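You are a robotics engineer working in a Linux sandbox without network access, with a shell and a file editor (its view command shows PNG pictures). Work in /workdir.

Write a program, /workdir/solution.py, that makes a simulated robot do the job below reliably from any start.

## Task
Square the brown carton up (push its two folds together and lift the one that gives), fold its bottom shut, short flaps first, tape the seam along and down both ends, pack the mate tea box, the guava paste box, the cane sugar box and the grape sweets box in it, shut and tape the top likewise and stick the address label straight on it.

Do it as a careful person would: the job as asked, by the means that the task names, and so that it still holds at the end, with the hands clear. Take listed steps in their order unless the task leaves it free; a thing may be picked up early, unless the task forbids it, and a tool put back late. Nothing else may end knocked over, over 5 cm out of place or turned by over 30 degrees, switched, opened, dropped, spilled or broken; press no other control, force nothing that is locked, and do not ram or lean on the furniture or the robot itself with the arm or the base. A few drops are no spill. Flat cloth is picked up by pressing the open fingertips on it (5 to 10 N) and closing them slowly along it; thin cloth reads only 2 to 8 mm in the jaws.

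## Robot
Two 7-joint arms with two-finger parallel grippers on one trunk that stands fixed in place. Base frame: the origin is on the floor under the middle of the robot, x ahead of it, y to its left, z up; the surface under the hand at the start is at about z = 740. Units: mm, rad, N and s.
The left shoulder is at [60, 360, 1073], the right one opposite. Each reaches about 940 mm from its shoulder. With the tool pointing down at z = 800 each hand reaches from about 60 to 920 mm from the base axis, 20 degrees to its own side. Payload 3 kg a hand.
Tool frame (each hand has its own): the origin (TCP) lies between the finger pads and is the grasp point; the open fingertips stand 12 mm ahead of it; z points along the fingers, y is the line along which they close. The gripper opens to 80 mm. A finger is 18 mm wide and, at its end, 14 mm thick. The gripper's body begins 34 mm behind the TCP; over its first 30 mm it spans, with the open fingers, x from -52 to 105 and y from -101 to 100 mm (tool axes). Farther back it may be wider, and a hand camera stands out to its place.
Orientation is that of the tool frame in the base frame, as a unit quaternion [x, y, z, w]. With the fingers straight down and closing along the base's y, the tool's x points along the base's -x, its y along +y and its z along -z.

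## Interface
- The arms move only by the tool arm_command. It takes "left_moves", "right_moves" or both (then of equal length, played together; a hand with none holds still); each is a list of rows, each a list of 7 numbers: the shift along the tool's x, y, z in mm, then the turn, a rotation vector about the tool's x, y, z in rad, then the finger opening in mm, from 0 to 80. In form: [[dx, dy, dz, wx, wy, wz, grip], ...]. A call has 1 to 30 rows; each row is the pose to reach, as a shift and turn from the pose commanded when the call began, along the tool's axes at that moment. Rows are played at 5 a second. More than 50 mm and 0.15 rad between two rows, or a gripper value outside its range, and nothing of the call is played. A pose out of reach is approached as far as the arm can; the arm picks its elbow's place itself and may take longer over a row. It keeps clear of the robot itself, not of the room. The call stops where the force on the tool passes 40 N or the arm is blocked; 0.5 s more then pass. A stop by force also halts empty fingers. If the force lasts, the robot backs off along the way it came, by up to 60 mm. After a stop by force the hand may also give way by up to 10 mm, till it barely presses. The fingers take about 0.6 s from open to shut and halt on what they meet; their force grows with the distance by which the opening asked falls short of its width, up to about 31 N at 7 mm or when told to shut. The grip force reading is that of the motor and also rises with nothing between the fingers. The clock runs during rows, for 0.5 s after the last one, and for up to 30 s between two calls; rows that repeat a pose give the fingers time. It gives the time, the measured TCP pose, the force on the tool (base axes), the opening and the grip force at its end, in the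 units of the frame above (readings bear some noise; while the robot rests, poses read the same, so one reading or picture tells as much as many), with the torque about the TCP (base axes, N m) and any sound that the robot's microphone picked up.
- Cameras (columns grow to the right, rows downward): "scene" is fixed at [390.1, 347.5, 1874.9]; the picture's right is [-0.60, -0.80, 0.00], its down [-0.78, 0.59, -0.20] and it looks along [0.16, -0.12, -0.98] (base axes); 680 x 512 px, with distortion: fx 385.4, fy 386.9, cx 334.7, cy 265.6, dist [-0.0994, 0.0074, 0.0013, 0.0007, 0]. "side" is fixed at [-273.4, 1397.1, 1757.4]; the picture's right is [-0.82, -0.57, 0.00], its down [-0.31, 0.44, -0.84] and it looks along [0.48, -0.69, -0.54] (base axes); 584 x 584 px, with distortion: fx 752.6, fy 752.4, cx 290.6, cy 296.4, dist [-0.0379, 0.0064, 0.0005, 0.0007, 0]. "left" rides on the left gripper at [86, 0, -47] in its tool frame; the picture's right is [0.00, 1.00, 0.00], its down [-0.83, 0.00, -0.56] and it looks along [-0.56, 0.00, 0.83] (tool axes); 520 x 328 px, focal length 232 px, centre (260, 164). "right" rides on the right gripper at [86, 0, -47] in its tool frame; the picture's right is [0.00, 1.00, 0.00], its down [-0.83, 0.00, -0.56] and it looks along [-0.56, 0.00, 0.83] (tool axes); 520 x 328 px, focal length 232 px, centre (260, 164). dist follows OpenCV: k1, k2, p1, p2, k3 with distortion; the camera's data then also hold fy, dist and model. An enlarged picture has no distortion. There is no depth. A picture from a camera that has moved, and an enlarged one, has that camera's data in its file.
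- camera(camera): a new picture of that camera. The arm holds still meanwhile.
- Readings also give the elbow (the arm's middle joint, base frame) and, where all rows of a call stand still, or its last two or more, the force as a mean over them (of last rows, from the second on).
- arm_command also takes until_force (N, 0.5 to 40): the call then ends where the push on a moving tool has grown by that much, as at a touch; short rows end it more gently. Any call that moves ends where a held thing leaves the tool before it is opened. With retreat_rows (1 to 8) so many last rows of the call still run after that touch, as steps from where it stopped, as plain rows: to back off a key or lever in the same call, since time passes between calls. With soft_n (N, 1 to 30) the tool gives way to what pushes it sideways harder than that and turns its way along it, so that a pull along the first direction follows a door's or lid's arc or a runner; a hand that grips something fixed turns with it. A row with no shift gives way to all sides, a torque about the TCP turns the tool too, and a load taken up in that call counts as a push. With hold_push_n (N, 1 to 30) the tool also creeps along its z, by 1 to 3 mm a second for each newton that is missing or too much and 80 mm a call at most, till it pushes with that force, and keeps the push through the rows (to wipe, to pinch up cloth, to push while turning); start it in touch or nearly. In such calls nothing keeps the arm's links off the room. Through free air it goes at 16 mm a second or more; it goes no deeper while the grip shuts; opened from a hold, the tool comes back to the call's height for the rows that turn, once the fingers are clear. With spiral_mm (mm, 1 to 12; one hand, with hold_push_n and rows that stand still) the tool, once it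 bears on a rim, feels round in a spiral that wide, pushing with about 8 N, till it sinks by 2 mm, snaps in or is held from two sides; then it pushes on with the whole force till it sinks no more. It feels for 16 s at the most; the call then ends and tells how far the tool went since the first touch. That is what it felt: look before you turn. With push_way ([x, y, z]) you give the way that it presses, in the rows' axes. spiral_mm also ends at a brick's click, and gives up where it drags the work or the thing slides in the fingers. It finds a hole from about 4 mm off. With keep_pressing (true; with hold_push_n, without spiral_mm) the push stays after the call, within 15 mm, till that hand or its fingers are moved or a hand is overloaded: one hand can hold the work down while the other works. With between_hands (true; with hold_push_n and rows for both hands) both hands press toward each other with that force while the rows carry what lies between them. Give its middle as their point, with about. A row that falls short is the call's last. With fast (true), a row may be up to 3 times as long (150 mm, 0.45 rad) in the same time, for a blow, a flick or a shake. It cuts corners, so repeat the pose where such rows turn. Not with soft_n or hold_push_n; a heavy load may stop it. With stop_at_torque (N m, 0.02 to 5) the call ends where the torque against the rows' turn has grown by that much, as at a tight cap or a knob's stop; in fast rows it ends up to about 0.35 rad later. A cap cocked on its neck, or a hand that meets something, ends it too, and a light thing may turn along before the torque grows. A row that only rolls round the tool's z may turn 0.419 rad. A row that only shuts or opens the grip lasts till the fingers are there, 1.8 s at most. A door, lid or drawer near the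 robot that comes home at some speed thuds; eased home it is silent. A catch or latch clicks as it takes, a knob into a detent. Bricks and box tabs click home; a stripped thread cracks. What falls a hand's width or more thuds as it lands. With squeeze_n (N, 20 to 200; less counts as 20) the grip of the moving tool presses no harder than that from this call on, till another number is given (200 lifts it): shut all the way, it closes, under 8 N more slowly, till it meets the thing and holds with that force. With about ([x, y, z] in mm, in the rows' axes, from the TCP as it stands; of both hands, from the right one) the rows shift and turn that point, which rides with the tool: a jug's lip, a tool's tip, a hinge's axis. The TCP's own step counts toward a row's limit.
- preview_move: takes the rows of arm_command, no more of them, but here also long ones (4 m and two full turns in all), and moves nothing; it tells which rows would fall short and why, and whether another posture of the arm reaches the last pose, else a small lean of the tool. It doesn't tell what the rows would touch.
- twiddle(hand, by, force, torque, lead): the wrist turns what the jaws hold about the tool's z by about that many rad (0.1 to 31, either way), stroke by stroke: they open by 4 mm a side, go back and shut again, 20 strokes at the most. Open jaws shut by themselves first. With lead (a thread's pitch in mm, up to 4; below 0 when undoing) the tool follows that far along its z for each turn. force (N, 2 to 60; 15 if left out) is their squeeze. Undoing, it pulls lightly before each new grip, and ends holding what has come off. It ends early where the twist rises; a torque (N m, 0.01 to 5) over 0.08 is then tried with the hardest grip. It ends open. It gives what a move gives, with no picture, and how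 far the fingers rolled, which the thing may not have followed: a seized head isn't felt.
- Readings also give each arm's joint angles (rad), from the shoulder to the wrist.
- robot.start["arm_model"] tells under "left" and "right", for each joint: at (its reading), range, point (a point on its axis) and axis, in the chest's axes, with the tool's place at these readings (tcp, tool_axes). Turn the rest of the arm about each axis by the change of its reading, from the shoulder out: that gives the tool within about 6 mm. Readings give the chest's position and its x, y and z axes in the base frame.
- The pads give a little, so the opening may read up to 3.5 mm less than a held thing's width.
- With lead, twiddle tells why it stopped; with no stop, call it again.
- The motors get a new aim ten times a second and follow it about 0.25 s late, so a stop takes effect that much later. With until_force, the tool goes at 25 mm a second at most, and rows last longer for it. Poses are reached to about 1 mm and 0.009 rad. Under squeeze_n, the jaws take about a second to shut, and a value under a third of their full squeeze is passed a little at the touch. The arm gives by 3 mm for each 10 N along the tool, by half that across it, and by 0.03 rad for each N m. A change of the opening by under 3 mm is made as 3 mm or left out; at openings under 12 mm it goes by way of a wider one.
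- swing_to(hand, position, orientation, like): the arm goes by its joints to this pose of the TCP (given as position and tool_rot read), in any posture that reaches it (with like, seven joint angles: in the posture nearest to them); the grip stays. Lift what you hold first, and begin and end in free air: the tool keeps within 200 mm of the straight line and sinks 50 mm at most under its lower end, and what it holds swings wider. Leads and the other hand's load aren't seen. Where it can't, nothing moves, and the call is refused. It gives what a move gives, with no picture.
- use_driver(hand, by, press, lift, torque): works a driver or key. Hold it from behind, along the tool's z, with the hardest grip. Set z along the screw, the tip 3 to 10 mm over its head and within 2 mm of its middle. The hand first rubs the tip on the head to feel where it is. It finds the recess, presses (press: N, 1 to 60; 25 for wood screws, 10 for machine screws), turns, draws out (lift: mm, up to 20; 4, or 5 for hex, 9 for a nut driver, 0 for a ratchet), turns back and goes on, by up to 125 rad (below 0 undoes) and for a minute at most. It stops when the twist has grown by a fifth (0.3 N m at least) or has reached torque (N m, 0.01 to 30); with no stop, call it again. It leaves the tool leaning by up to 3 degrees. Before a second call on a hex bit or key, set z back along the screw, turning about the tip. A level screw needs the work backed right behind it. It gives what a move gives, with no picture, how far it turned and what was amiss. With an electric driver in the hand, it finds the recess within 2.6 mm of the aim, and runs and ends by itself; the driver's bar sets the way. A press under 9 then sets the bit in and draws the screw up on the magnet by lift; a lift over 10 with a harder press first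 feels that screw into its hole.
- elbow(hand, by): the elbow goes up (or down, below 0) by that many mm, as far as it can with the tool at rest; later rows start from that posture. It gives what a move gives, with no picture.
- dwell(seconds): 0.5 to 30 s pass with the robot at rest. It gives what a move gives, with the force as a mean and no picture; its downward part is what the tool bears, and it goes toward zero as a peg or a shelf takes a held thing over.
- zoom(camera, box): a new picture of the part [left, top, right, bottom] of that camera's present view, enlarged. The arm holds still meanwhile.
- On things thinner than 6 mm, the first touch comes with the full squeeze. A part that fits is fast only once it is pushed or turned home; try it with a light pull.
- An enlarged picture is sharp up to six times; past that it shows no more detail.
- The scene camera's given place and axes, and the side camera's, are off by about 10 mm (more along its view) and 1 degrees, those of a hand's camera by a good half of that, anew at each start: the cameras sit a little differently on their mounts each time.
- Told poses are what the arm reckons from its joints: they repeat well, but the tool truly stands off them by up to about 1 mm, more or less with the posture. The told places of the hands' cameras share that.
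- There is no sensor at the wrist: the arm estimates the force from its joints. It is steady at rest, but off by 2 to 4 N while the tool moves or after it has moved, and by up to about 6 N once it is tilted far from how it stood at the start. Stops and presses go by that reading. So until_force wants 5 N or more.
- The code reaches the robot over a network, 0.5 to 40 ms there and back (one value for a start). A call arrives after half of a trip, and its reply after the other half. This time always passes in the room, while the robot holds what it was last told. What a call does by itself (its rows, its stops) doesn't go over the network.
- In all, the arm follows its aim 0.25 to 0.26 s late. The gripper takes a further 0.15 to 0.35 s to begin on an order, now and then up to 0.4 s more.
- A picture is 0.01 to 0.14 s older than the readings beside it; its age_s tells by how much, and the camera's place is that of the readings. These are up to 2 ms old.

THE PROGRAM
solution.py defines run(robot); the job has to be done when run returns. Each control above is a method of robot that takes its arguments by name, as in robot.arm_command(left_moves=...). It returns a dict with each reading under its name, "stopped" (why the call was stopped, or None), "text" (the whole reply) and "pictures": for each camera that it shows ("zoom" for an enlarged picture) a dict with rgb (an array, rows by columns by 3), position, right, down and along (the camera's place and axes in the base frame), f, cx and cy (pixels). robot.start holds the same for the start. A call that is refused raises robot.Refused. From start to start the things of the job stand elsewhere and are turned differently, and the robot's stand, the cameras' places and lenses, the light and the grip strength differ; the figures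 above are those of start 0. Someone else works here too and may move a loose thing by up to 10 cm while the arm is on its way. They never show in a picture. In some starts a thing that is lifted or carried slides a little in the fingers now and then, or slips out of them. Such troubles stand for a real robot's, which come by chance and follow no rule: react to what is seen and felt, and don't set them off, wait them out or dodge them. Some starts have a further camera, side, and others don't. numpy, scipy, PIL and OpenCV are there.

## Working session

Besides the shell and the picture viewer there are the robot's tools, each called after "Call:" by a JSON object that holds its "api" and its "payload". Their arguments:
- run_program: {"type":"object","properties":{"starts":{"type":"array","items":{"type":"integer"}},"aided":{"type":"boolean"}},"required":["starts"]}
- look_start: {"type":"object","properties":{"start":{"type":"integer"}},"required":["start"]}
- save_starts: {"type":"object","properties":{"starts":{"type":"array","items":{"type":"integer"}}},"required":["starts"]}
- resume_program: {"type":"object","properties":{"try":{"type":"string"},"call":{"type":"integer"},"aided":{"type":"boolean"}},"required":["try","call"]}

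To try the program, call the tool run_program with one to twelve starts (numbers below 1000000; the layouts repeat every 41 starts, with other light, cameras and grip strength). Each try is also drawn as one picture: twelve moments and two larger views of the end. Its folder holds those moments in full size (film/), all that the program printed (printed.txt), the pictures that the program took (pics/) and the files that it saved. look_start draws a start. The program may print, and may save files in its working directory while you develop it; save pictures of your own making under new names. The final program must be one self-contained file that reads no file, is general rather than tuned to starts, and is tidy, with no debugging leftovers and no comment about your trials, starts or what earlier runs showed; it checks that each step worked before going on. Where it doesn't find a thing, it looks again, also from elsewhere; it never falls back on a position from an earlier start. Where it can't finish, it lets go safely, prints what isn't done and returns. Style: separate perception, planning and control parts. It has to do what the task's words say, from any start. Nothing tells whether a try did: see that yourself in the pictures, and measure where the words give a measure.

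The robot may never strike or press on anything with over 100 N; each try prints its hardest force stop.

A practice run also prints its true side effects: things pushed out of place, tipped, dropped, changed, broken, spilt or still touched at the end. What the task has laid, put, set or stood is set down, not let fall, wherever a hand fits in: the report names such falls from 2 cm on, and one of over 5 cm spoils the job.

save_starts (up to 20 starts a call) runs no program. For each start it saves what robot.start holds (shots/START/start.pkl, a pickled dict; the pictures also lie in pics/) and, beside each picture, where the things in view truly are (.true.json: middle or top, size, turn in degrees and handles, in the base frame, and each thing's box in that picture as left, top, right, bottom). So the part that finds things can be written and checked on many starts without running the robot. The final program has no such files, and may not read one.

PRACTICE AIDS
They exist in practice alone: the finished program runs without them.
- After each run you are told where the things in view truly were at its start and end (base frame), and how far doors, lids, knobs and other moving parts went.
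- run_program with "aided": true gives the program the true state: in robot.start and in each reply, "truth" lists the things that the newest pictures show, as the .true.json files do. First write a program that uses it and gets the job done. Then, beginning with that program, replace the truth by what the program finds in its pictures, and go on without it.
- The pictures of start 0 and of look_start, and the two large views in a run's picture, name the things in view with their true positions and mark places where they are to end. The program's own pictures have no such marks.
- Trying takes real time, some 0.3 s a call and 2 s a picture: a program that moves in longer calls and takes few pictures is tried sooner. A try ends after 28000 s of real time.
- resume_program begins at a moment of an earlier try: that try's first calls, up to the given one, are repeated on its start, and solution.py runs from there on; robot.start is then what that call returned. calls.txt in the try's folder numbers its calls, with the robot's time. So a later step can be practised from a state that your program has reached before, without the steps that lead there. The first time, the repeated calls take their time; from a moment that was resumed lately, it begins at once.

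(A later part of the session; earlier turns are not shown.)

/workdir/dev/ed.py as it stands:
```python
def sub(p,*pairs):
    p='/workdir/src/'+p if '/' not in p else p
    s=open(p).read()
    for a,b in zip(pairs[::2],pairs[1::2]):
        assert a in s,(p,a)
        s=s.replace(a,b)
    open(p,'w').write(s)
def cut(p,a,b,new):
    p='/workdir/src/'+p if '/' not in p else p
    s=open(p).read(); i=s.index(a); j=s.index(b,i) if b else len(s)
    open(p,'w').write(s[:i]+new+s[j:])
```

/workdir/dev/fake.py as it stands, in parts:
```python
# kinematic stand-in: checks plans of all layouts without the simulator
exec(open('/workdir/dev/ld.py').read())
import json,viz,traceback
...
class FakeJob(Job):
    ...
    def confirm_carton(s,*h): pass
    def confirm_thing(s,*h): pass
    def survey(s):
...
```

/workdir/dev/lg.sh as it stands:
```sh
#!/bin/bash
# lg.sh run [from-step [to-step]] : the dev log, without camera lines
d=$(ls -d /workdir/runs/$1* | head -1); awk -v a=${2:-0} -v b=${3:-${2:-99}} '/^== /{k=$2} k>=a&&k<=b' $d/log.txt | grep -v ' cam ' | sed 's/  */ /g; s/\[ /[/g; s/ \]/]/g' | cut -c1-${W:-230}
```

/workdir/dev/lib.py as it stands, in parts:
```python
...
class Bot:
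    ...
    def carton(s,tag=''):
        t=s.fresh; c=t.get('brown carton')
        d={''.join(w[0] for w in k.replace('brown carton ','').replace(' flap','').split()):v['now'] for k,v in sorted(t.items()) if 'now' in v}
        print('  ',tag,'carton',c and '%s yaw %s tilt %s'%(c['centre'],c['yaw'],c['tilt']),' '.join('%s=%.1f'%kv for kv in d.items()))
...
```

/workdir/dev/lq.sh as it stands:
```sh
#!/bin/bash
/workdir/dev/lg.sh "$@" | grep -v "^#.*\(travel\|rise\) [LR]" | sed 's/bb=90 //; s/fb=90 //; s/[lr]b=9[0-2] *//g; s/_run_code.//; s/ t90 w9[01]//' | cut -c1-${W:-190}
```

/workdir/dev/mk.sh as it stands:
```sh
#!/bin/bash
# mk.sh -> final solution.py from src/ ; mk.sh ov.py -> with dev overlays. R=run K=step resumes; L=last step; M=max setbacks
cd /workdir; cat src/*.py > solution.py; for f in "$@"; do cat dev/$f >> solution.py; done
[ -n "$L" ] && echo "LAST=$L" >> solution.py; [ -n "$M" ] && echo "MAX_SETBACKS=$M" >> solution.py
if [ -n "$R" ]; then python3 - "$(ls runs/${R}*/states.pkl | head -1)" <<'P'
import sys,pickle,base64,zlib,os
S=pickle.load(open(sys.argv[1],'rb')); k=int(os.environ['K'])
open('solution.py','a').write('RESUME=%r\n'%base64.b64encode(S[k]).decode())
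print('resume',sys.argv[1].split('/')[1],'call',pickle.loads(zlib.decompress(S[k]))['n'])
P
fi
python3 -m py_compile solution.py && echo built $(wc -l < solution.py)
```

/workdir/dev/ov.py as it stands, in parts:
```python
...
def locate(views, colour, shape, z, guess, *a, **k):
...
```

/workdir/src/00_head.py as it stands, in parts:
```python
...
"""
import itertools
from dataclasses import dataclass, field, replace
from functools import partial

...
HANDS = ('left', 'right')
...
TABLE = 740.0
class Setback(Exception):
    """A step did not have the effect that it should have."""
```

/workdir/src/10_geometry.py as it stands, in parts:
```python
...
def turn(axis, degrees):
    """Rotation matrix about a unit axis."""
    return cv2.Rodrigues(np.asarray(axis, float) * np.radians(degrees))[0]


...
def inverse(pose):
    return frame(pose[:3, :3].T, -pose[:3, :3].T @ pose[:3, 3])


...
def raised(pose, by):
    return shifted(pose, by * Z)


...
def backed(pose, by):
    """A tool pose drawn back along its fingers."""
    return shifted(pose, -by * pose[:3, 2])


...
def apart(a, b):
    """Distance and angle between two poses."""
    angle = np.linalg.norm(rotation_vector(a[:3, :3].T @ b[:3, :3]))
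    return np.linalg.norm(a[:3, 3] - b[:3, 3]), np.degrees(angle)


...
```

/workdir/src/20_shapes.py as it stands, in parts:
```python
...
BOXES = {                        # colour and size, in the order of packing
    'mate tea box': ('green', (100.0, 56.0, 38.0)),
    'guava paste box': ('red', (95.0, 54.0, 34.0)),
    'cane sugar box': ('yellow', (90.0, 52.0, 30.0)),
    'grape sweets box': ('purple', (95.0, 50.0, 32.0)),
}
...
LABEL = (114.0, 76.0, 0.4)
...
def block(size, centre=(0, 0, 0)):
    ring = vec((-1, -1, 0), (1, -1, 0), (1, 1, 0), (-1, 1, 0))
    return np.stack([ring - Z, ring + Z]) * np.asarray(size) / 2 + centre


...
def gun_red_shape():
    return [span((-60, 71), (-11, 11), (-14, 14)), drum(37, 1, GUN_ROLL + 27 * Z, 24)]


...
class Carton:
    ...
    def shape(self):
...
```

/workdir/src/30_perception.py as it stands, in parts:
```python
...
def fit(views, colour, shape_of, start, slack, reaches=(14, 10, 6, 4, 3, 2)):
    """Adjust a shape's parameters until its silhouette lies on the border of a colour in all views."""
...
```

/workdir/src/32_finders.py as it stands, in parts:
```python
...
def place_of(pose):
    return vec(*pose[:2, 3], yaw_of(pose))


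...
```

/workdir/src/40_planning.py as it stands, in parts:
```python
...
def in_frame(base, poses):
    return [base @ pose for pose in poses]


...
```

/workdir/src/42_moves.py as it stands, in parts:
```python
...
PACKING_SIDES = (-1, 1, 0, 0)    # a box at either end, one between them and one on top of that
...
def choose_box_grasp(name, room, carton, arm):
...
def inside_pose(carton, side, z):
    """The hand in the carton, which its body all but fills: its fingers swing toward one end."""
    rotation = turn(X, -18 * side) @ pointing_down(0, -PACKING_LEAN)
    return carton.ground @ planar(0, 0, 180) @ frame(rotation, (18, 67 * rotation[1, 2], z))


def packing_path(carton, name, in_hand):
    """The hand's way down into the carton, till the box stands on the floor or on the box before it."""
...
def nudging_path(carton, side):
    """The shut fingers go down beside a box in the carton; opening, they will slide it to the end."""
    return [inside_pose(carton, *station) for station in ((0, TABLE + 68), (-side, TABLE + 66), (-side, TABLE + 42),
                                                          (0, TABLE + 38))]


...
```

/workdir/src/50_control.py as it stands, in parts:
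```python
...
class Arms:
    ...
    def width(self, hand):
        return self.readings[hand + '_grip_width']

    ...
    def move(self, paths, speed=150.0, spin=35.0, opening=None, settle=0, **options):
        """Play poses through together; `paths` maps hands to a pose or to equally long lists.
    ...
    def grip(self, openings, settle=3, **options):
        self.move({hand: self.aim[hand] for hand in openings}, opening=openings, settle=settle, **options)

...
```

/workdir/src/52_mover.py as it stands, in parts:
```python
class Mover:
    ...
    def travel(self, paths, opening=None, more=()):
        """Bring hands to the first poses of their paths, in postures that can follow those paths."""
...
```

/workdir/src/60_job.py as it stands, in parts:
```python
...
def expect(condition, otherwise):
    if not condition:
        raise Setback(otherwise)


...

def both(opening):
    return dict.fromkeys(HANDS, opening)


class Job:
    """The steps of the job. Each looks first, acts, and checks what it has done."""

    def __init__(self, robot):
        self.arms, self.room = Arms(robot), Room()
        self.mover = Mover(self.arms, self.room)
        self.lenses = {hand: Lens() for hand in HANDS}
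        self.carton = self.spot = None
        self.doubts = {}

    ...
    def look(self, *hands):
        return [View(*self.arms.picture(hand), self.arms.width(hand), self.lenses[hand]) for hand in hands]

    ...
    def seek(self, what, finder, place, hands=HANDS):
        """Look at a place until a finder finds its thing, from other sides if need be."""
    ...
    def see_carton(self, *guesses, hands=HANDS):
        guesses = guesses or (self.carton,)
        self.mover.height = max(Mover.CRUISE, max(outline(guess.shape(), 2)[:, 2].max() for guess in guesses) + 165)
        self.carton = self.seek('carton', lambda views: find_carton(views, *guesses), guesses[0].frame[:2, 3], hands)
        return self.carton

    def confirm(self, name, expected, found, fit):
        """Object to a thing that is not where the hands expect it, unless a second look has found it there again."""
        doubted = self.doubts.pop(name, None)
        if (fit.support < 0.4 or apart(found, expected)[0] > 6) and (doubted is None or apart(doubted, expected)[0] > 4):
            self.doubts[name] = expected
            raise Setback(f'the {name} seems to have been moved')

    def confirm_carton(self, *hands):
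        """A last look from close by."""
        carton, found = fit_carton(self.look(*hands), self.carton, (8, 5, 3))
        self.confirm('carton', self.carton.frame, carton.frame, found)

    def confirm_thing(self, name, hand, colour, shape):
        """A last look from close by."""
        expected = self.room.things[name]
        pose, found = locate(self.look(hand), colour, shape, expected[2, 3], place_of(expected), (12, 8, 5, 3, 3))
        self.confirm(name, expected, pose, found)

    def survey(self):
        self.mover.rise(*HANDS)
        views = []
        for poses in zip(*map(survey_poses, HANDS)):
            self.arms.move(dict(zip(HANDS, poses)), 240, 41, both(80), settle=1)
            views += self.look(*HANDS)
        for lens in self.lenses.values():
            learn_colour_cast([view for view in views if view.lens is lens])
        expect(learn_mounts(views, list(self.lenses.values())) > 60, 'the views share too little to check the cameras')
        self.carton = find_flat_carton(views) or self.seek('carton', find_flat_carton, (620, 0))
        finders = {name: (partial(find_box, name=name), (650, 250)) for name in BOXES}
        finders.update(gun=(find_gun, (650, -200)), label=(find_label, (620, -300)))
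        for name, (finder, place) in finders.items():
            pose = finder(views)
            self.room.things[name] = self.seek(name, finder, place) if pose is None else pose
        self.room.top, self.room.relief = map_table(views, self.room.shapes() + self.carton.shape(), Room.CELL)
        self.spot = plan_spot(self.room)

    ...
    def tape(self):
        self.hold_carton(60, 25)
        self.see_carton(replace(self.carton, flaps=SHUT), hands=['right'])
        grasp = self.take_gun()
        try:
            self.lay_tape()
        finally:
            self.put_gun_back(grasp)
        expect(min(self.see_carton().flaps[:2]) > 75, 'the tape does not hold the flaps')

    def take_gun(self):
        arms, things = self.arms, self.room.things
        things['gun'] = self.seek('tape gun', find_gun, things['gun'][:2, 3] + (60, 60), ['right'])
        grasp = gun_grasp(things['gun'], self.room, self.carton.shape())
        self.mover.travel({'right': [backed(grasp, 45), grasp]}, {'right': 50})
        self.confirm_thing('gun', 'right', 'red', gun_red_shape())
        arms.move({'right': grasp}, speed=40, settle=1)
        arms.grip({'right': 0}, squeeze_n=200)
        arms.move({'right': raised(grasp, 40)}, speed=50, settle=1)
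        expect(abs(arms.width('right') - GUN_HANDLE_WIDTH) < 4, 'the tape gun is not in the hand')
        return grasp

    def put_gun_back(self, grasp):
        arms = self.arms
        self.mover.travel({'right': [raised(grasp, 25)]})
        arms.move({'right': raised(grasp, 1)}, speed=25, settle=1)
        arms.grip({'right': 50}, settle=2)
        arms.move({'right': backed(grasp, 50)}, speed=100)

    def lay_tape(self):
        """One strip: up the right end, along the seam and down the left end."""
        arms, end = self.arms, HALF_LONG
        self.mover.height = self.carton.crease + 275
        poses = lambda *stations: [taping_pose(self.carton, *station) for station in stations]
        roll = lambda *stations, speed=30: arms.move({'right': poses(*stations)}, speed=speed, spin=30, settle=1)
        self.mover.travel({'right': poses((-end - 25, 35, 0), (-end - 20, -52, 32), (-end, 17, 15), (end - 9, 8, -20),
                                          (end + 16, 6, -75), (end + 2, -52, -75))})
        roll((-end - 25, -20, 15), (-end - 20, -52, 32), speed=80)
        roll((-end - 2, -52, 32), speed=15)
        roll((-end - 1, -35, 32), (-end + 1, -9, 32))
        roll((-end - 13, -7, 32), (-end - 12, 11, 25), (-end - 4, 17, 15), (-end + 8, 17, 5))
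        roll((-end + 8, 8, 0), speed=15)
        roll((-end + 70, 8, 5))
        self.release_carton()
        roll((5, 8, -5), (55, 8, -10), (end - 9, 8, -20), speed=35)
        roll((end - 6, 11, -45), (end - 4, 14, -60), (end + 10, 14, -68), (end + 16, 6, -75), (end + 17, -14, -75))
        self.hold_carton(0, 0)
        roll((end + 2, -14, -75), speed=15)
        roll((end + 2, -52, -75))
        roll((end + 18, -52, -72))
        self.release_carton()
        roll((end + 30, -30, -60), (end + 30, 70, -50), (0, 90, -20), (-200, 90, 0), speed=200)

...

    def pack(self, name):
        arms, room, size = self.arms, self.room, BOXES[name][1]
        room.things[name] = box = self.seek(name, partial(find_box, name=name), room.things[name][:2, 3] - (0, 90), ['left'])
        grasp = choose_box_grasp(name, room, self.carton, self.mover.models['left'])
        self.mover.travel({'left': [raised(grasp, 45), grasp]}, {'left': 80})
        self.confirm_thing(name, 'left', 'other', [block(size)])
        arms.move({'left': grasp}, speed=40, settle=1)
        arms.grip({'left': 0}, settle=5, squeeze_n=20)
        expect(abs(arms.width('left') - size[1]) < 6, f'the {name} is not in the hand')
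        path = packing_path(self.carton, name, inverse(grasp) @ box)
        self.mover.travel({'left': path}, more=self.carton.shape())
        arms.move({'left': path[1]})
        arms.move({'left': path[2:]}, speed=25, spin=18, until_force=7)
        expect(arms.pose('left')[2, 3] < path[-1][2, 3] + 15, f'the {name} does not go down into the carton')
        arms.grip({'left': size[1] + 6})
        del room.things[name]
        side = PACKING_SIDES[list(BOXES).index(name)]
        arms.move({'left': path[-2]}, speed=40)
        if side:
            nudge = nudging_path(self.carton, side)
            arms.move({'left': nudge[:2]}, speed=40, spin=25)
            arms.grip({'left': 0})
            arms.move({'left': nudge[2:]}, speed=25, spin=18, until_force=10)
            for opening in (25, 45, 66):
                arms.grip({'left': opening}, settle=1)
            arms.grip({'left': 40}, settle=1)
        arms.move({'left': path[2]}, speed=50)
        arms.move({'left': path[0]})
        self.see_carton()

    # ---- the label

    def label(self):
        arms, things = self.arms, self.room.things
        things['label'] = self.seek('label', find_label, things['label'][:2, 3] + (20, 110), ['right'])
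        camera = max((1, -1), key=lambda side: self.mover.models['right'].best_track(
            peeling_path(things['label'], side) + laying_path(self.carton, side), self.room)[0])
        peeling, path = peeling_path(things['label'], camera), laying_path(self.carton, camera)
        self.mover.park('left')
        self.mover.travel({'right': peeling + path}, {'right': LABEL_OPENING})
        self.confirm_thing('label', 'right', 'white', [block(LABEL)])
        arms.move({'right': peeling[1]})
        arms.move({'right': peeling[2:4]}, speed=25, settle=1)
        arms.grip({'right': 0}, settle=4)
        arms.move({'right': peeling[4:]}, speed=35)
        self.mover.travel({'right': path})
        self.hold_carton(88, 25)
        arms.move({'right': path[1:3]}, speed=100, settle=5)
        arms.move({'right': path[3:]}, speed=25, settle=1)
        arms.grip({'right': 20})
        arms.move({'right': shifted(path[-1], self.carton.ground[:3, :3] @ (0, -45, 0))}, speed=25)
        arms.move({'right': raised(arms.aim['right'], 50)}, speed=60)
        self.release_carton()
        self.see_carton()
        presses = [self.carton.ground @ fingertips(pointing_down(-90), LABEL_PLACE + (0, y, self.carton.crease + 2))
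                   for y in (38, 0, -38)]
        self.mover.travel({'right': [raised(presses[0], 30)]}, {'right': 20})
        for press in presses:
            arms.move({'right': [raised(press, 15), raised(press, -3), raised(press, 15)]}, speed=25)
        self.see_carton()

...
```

```bash
cd /workdir; python3 - <<'E'
exec(open('dev/ed.py').read())
sub('42_moves.py',"turn(X, -18 * side)","turn(X, -25 * side)",
"""((0, TABLE + 68), (-side, TABLE + 66), (-side, TABLE + 42),
                                                          (0, TABLE + 38))]""","""((0, TABLE + 75), (-side, TABLE + 68), (-side, TABLE + 45),
                                                          (0, TABLE + 38))]""")
sub('00_head.py',"import itertools\n","import itertools\nfrom contextlib import contextmanager\n")
cut('60_job.py',"    def confirm_thing","    def survey",'''    def confirm_thing(self, name, hand, colour, shape):
        """A last look from close by; returns how the hand's aim has to be corrected."""
        expected = self.room.things[name]
        pose, found = locate(self.look(hand), colour, shape, expected[2, 3], place_of(expected), (20, 14, 8, 5, 3, 3))
        if self.confirm(name, expected, pose, found):
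            self.room.things[name] = pose
        return self.room.things[name] @ inverse(expected)

''')
cut('60_job.py',"        doubted = self.doubts.pop","    def confirm_carton",'''        doubted = self.doubts.pop(name, None)
        if fit.support > 0.4 and apart(found, expected)[0] < 6:
            return True
        if doubted is None or apart(doubted, expected)[0] > 4:
            self.doubts[name] = expected
            raise Setback(f'the {name} seems to have been moved')
        return False

''')
sub('60_job.py',"def both(opening):\n    return dict.fromkeys(HANDS, opening)\n",'''def both(opening):
    return dict.fromkeys(HANDS, opening)


@contextmanager
def on_setback(undo):
    """Undo a piece of work that fails, before the failure is passed on."""
    try:
        yield
    except Setback:
        undo()
        raise
''',"""        self.confirm_thing('gun', 'right', 'red', gun_red_shape())
        arms.move({'right': grasp}, speed=40, settle=1)""","""        grasp = self.confirm_thing('gun', 'right', 'red', gun_red_shape()) @ grasp
        arms.move({'right': [backed(grasp, 40), grasp]}, speed=40, settle=1)""",
"""        self.confirm_thing('label', 'right', 'white', [block(LABEL)])
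""","""        peeling = in_frame(self.confirm_thing('label', 'right', 'white', [block(LABEL)]), peeling)
""","self.put_gun_back(grasp)","self.put_back('right', grasp, 50)")
cut('60_job.py',"    def put_gun_back","    def lay_tape",'''    def put_back(self, hand, grasp, opening):
        """Set a thing down where it was taken, if the hand still holds it."""
        arms = self.arms
        if arms.opening[hand] == 0 and arms.width(hand) > 10:
            self.mover.travel({hand: [raised(grasp, 25)]})
            arms.move({hand: raised(grasp, -1)}, speed=25, until_force=8)
            arms.grip({hand: opening}, settle=2)
            arms.move({hand: backed(arms.aim[hand], 50)}, speed=100)

''')
cut('60_job.py',"    def pack(","    # ---- the label",'''    def pack(self, name):
        grasp = self.take_box(name)
        with on_setback(lambda: self.put_back('left', grasp, 80)):
            self.put_in(name, grasp)
        side = PACKING_SIDES[list(BOXES).index(name)]
        if side:
            self.nudge(side)
        self.arms.move({'left': inside_pose(self.carton, 0, self.carton.crease - 6)}, speed=50)
        self.see_carton()

    def take_box(self, name):
        arms, room, size = self.arms, self.room, BOXES[name][1]
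        room.things[name] = self.seek(name, partial(find_box, name=name), room.things[name][:2, 3] - (0, 90), ['left'])
        grasp = choose_box_grasp(name, room, self.carton, self.mover.models['left'])
        self.mover.travel({'left': [raised(grasp, 55), grasp]}, {'left': 80})
        grasp = self.confirm_thing(name, 'left', 'other', [block(size)]) @ grasp
        arms.move({'left': [raised(grasp, 40), grasp]}, speed=40, settle=1)
        arms.grip({'left': 0}, settle=5, squeeze_n=20)
        with on_setback(lambda: arms.grip({'left': 80})):
            expect(abs(arms.width('left') - size[1]) < 6, f'the {name} is not in the hand')
        return grasp

    def put_in(self, name, grasp):
        arms = self.arms
        path = packing_path(self.carton, name, inverse(grasp) @ self.room.things[name])
        self.mover.travel({'left': path}, more=self.carton.shape())
        arms.move({'left': path[1]})
        arms.move({'left': path[2:]}, speed=25, spin=18, until_force=7)
        expect(arms.pose('left')[2, 3] < path[-1][2, 3] + 15, f'the {name} does not go down into the carton')
        arms.grip({'left': BOXES[name][1][1] + 6})
        del self.room.things[name]
        arms.move({'left': raised(arms.aim['left'], 40)}, speed=40)

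    def nudge(self, side):
        """Slide the box just put in to its end of the carton."""
        arms, path = self.arms, nudging_path(self.carton, side)
        arms.move({'left': path[0]}, speed=40, spin=25)
        arms.move({'left': path[1]}, speed=40, spin=20, opening={'left': 0}, settle=2)
        arms.move({'left': path[2:]}, speed=25, spin=18, until_force=12)
        if apart(arms.pose('left'), path[-1])[0] < 8:
            for opening in (25, 45, 66, 40):
                arms.grip({'left': opening}, settle=0)

''')
sub('dev/fake.py'.replace('dev/','/workdir/dev/'),"def confirm_thing(s,*h): pass","def confirm_thing(s,*h): return np.eye(4)")
E
R=053 K=8 M=1 dev/mk.sh ov.py
```

```text
resume 053_start0 call 176
built 1795
```

Call:
{"api": "resume_program", "payload": {"try": "053_start0", "call": 176, "aided": true}}

```text
start 0: the program ran to its end; ended at 368 s after 17 calls; force stops 0; side effects: none; picture: runs/056_start0/film.png
truly, at the start (base frame, mm): brown carton middle [575.0, 155.0, 742.0], turned -90.0 degrees; mate tea box middle [506.0, 385.0, 759.0], turned -136.0 degrees; brown carton inside top [520.0, 155.0, 818.0], turned -90.0 degrees; guava paste box middle [439.0, 528.0, 757.0], turned 87.0 degrees; cane sugar box middle [619.0, 355.0, 755.0], turned -63.0 degrees; grape sweets box middle [719.0, 391.0, 756.0], turned 103.0 degrees; address label middle [565.0, -370.0, 815.0], turned -90.0 degrees; brown carton back top flap middle [674.0, 5.0, 751.0], turned to 0.0 degrees (shut 90.0, open 0.0); brown carton back wall middle [575.0, 5.0, 751.0], turned to 178.0 degrees (shut 90.0, open 0.0); red tape gun middle [614.0, -218.0, 769.0], turned 5.0 degrees; brown carton back bottom flap middle [476.0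, 5.0, 751.0], turned to 0.0 degrees (shut 90.0, open 0.0); brown carton front top flap middle [674.0, 155.0, 742.0], turned to 0.0 degrees (shut 90.0, open 0.0); brown carton left top flap middle [670.0, 190.0, 748.0], turned to 0.0 degrees (shut 90.0, open 0.0); brown carton left bottom flap middle [480.0, 190.0, 748.0], turned to 0.0 degrees (shut 90.0, open 0.0); table football ball middle [557.0, 554.0, 763.0], turned -176.0 degrees; brown carton left wall middle [575.0, 190.0, 748.0], turned to 2.0 degrees (shut 90.0, open 0.0)
truly, at the end (base frame, mm): brown carton middle [656.0, 29.0, 802.0], turned -89.0 degrees; mate tea box middle [512.0, 382.0, 759.0], turned -140.0 degrees; brown carton inside top [579.0, 28.0, 748.0], turned -89.0 degrees; guava paste box middle [439.0, 528.0, 757.0], turned 87.0 degrees; cane sugar box middle [619.0, 355.0, 755.0], turned -63.0 degrees; grape sweets box middle [719.0, 391.0, 756.0], turned 103.0 degrees; address label middle [565.0, -370.0, 815.0], turned -90.0 degrees; table football ball middle [557.0, 554.0, 763.0], turned -176.0 degrees; small wooden dish middle [560.0, 560.0, 754.0], turned -90.0 degrees; brown carton right top flap middle [581.0, -84.0, 897.0], turned to 0.0 degrees (shut 90.0, open 0.0); brown carton left wall middle [577.0, 140.0, 802.0], turned to 90.5 degrees (shut 90.0, open 0.0); brown carton left top flap middle [577.0, 140.0, 897.0], turned to 0.0 degrees (shut 90.0, open 0.0); brown carton left bottom flap middle [577.0, 102.0, 746.0], turned to 90.4 degrees (shut 90.0, open 0.0); brown carton back top flap middle [471.0, 27.0, 885.0], turned to -54.8 degrees (shut 90.0, open 0.0); brown carton front top flap middle [687.0, 30.0, 885.0], turned to -54.1 degrees (shut 90.0, open 0.0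); brown carton right wall middle [581.0, -84.0, 802.0], turned to 90.5 degrees (shut 90.0, open 0.0)
truly, parts that move: brown carton back top flap turns from 90 (shut) to 0 (open) degrees: 0 at the start, -54.8 to 0 on the way, -54.8 at the end; brown carton back wall turns from 90 (shut) to 0 (open) degrees: 178 at the start, 89.5 to 178 on the way, 89.5 at the end; brown carton back bottom flap turns from 90 (shut) to 0 (open) degrees: 0 at the start, 0 to 0 on the way, 0 at the end; brown carton front top flap turns from 90 (shut) to 0 (open) degrees: 0 at the start, -54.1 to 0 on the way, -54.1 at the end; brown carton left top flap turns from 90 (shut) to 0 (open) degrees: 0 at the start, 0 to 0 on the way, 0 at the end; brown carton left bottom flap turns from 90 (shut) to 0 (open) degrees: 0 at the start, 0 to 90.4 on the way, 90.4 at the end; brown carton left wall turns from 90 (shut) to 0 (open) degrees: 2 at the start, 2 to 90.5 on the way, 90.5 at the end; brown carton right top flap turns from 90 (shut) to 0 (open) degrees: 0 at the start, 0 to 0 on the way, 0 at the end
packing the mate tea box: stopped in row 7 (left hand): the held thing left the tool; the commanded pose is now the measured one
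```

```bash
cd /workdir; dev/lq.sh 056 8 11 | grep -v "^ carton\|locate"| sed 's/| C.*ft=-5.//; s/stopped in.*asked.*/TOUCH/'; dev/lq.sh 056 13 | grep heard | sed 's/| C.*rt=9.//';  dev/lq.sh 056 14 | sed 's/bt=.*rt=9.//'
```

```text
== 8 packing the mate tea box (after call 176)
#184 355s pack/take_box L[510 388 773] F[-1.3 0.3 -0.8] w80  
#185 357s take_box/grip L[510 388 773] F[-1.8 0.6 -0.4] w55  
 MOVED mate tea box [507.0, 384.0, 759.0] [512.0, 381.0, 759.0] -140.0
#191 365s on_setback/put_back L[510 388 792] F[-1. 1. 0.9] w0  TOUCH
#192 367s put_back/grip L[510 388 792] F[-0.8 1.5 0.1] w80  
#193 368s on_setback/put_back L[493 374 837] F[-0.5 1.7 -0.7] w80  
 SETBACK stopped in row 7 (left hand): the held thing left the tool; the commanded pose is now the measured one
END 193 C[656 29 802] y-89 bt=-55 ft=-54 
```

```bash
cd /workdir; wc -l src/*.py; cat dev/mk.sh; cat dev/ov.py; cat dev/ed.py; cat dev/lq.sh
```

```text
   25 src/00_head.py
  107 src/10_geometry.py
  153 src/20_shapes.py
  238 src/30_perception.py
  128 src/32_finders.py
  161 src/40_planning.py
  317 src/42_moves.py
  109 src/50_control.py
   60 src/52_mover.py
  390 src/60_job.py
 1688 total
#!/bin/bash
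# mk.sh -> final solution.py from src/ ; mk.sh ov.py -> with dev overlays. R=run K=step resumes; L=last step; M=max setbacks
cd /workdir; cat src/*.py > solution.py; for f in "$@"; do cat dev/$f >> solution.py; done
[ -n "$L" ] && echo "LAST=$L" >> solution.py; [ -n "$M" ] && echo "MAX_SETBACKS=$M" >> solution.py
if [ -n "$R" ]; then python3 - "$(ls runs/${R}*/states.pkl | head -1)" <<'P'
import sys,pickle,base64,zlib,os
S=pickle.load(open(sys.argv[1],'rb')); k=int(os.environ['K'])
open('solution.py','a').write('RESUME=%r\n'%base64.b64encode(S[k]).decode())
print('resume',sys.argv[1].split('/')[1],'call',pickle.loads(zlib.decompress(S[k]))['n'])
P
fi
python3 -m py_compile solution.py && echo built $(wc -l < solution.py)


# ---------------- dev overlay
import pickle, zlib, base64, sys, time, traceback
from PIL import Image
np.set_printoptions(precision=1, suppress=True, linewidth=250)
class D: n = 0; truth = {}; job = None; f = open('log.txt', 'w'); states = {}; k = 0; stop_after = None; fits = []
def log(*a): print(*a, file=D.f, flush=True)
def tstate():
    t = D.truth; c = t.get('brown carton')
    if not c: return ''
    fl = ' '.join('%s=%.0f' % (k.split()[2][0] + k.split()[3][0], v['now']) for k, v in sorted(t.items()) if 'flap' in k and abs(v.get('now', 0)) > 3)
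    w = t.get('brown carton left wall', {}).get('now', -1)
    return 'C%s y%.0f t%.0f w%.0f %s' % (np.round(c['centre']).astype(int), c['yaw'], c.get('tilt', 0), w, fl)
_call = Arms.call
def call(s, control, **a):
    try: r = _call(s, control, **a)
    except s.robot.Refused as e:
        D.n += 1; log('#%d REFUSED %s %s' % (D.n, control, e)); raise
    D.n += 1
    tr = r.get('truth')
    if tr is not None:
        if isinstance(tr, dict): tr = tr.get('things', [])
        new = {o['name']: o for o in tr}
        for k, o in new.items():
            old = D.truth.get(k)
            if old and not k.startswith('brown') and 'centre' in o and np.linalg.norm(np.subtract(o['centre'], old['centre'])) > 3 and min(np.linalg.norm(s.pose(h)[:3, 3] - o['centre']) for h in HANDS) > 130:
                log('   MOVED', k, old['centre'], o['centre'], o['yaw'])
        D.truth.update(new)
    fr = [f.name for f in traceback.extract_stack()[:-1] if f.name not in ('call', '<lambda>', '<listcomp>', 'move', 'run', 'picture', '<module>', 'wrapped')][-2:]
    if control == 'preview_move':
        if 'fall short' in r['text']: log('#%d preview' % D.n, r['text'][:260].replace(chr(10), ' '))
        return r
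    if control in ('camera', 'zoom'): log('#%d cam %s' % (D.n, a['camera'])); return r
    hs = [h for h in HANDS if h + '_moves' in a or a.get('hand') == h] or HANDS
    ex = [l for l in r['text'].splitlines() if l.startswith('heard') or 'out of reach' in l or 'fell short' in l]
    log('#%d %.0fs %s%s' % (D.n, r['clock'], '/'.join(fr), '' if control == 'arm_command' else ' ' + control), *['%s%s F%s w%.0f' % (h[0].upper(), s.pose(h)[:3, 3].round().astype(int), s.force(h), s.width(h)) for h in hs], '|', tstate(), r['stopped'] or '', *[e[:200] for e in ex])
    return r
Arms.call = call
def true_carton():
    t = D.truth; c = t.get('brown carton')
    return c
def sheet(views, shape, name):
    ims = []
    for v in views[-4:]:
        im = v.rgb.astype(np.uint8).copy()
        if shape is not None:
            m = v.silhouette(shape); im[(m - cv2.erode(m, np.ones((3, 3), np.uint8))) > 0] = (255, 255, 0)
        ims.append(im)
    Image.fromarray(np.hstack(ims)).save('v%03d_%s.jpg' % (D.n, name), quality=88)
_fit_carton = fit_carton
def fit_carton(views, guess, reaches=(14, 10, 6, 4, 3, 2)):
    c, f = _fit_carton(views, guess, reaches)
    front = min((carry(c.frame, (sx * (SHORT / 2 * cos(c.skew) + BOARD / 2), sx * SHORT / 2 * sin(c.skew), 0)) for sx in (1, -1)), key=lambda p: np.linalg.norm(p - D.truth['brown carton']['centre'])) if 'brown carton' in D.truth else 0
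    err = '' if 'brown carton' not in D.truth else 'err%s %.1f' % (front - D.truth['brown carton']['centre'], wrap(yaw_of(c.ground) - D.truth['brown carton']['yaw'] - 90, 180))
    log('   carton', place_of(c.ground), 'skew %.1f' % c.skew, np.array(c.flaps), 'sup %.2f/%d' % (f.support, f.length), 'moved', f.values[:3], err, '|', tstate())
    sheet(views, c.shape(), 'carton'); D.fits.append((D.n, guess, [(v.rgb.astype(np.uint8), v.told, v.focal, v.centre, v.clear > .5, v.lens) for v in views] if len(views) < 5 else None, dict(D.truth)))
    return c, f
_locate = locate
def locate(views, colour, shape, z, guess, *a, **k):
    pose, f = _locate(views, colour, shape, z, guess, *a, **k); err = ''
    if D.truth:
        key = lambda o: o['handles'][0] if o['name'] == 'red tape gun' else o['centre']
        o = min((o for o in D.truth.values() if 'centre' in o and not o['name'].startswith('brown')), key=lambda o: np.linalg.norm(pose[:2, 3] - key(o)[:2]))
        err = '%s err%s %.1f' % (o['name'], pose[:2, 3] - key(o)[:2], wrap(yaw_of(pose) - o['yaw'], 90))
    log('   locate', colour, f.values, 'score %.2f' % (guess[3] if len(guess) > 3 else 0), 'sup %.2f/%d' % (f.support, f.length), err)
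    if len(views) < 5: sheet(views, placed(pose, shape), colour)
    return pose, f
_steps = Job.steps
def snapshot(job, index):
    own = {k: v for k, v in vars(job).items() if k not in ('arms', 'mover', 'room', 'lenses', 'carton')}
    c = job.carton
    S = dict(own=own, room=vars(job.room), lenses={h: (l.error, l.cast) for h, l in job.lenses.items()}, carton=c and vars(c), aim=job.arms.aim, opening=job.arms.opening, height=job.mover.height, index=index, n=D.n, truth=D.truth, model=D.model)
    D.states[index] = zlib.compress(pickle.dumps(S)); pickle.dump(D.states, open('states.pkl', 'wb'))
def steps(job):
    D.job = job; out = []; first = 0
    if 'RESUME' in globals():
        S = D.S; first = S['index']; vars(job).update(S['own']); vars(job.room).update(S['room'])
        for h, (e, c) in S['lenses'].items(): job.lenses[h].error, job.lenses[h].cast = e, c
        job.carton = S['carton'] and Carton(**S['carton']); job.arms.aim, job.arms.opening, job.mover.height, D.n, D.truth = S['aim'], S['opening'], S['height'], S['n'], S['truth']
    def wrap_step(i, name, step):
        def wrapped():
            if i not in D.states: snapshot(job, i)
            log('== %d %s (after call %d)' % (i, name, D.n))
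            try: return step()
            except Setback as e:
                log('   SETBACK', e); D.k += 1
                if D.k >= globals().get('MAX_SETBACKS', 99): print('%s: %s' % (name, e)); raise Quit()
                raise
        return wrapped
    return [(name, wrap_step(i, name, step)) for i, (name, step) in enumerate(_steps(job))][first:globals().get('LAST', 98) + 1]
Job.steps = steps
class Quit(BaseException): pass
_run = run
def run(robot):
    if 'RESUME' in globals():
        D.S = pickle.loads(zlib.decompress(base64.b64decode(RESUME))); robot.start.update(D.S['model'])
    D.model = {k: robot.start[k] for k in ('arm_model', 'chest axes', 'chest position')}
    tr = robot.start.get('truth')
    if tr: D.truth.update({o['name']: o for o in (tr.get('things') if isinstance(tr, dict) else tr)})
    try: _run(robot)
    except Quit: pass
    finally:
        open('fits.pkl', 'wb').write(zlib.compress(pickle.dumps([(n, vars(g), vs and [(cv2.imencode('.png', v[0])[1], *v[1:5], vars(v[5])) for v in vs], t) for n, g, vs, t in D.fits]), 1))
        log('END', D.n, tstate())
def sub(p,*pairs):
    p='/workdir/src/'+p if '/' not in p else p
    s=open(p).read()
    for a,b in zip(pairs[::2],pairs[1::2]):
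        assert a in s,(p,a)
        s=s.replace(a,b)
    open(p,'w').write(s)
def cut(p,a,b,new):
    p='/workdir/src/'+p if '/' not in p else p
    s=open(p).read(); i=s.index(a); j=s.index(b,i) if b else len(s)
    open(p,'w').write(s[:i]+new+s[j:])
#!/bin/bash
/workdir/dev/lg.sh "$@" | grep -v "^#.*\(travel\|rise\) [LR]" | sed 's/bb=90 //; s/fb=90 //; s/[lr]b=9[0-2] *//g; s/_run_code.//; s/ t90 w9[01]//' | cut -c1-${W:-190}
```

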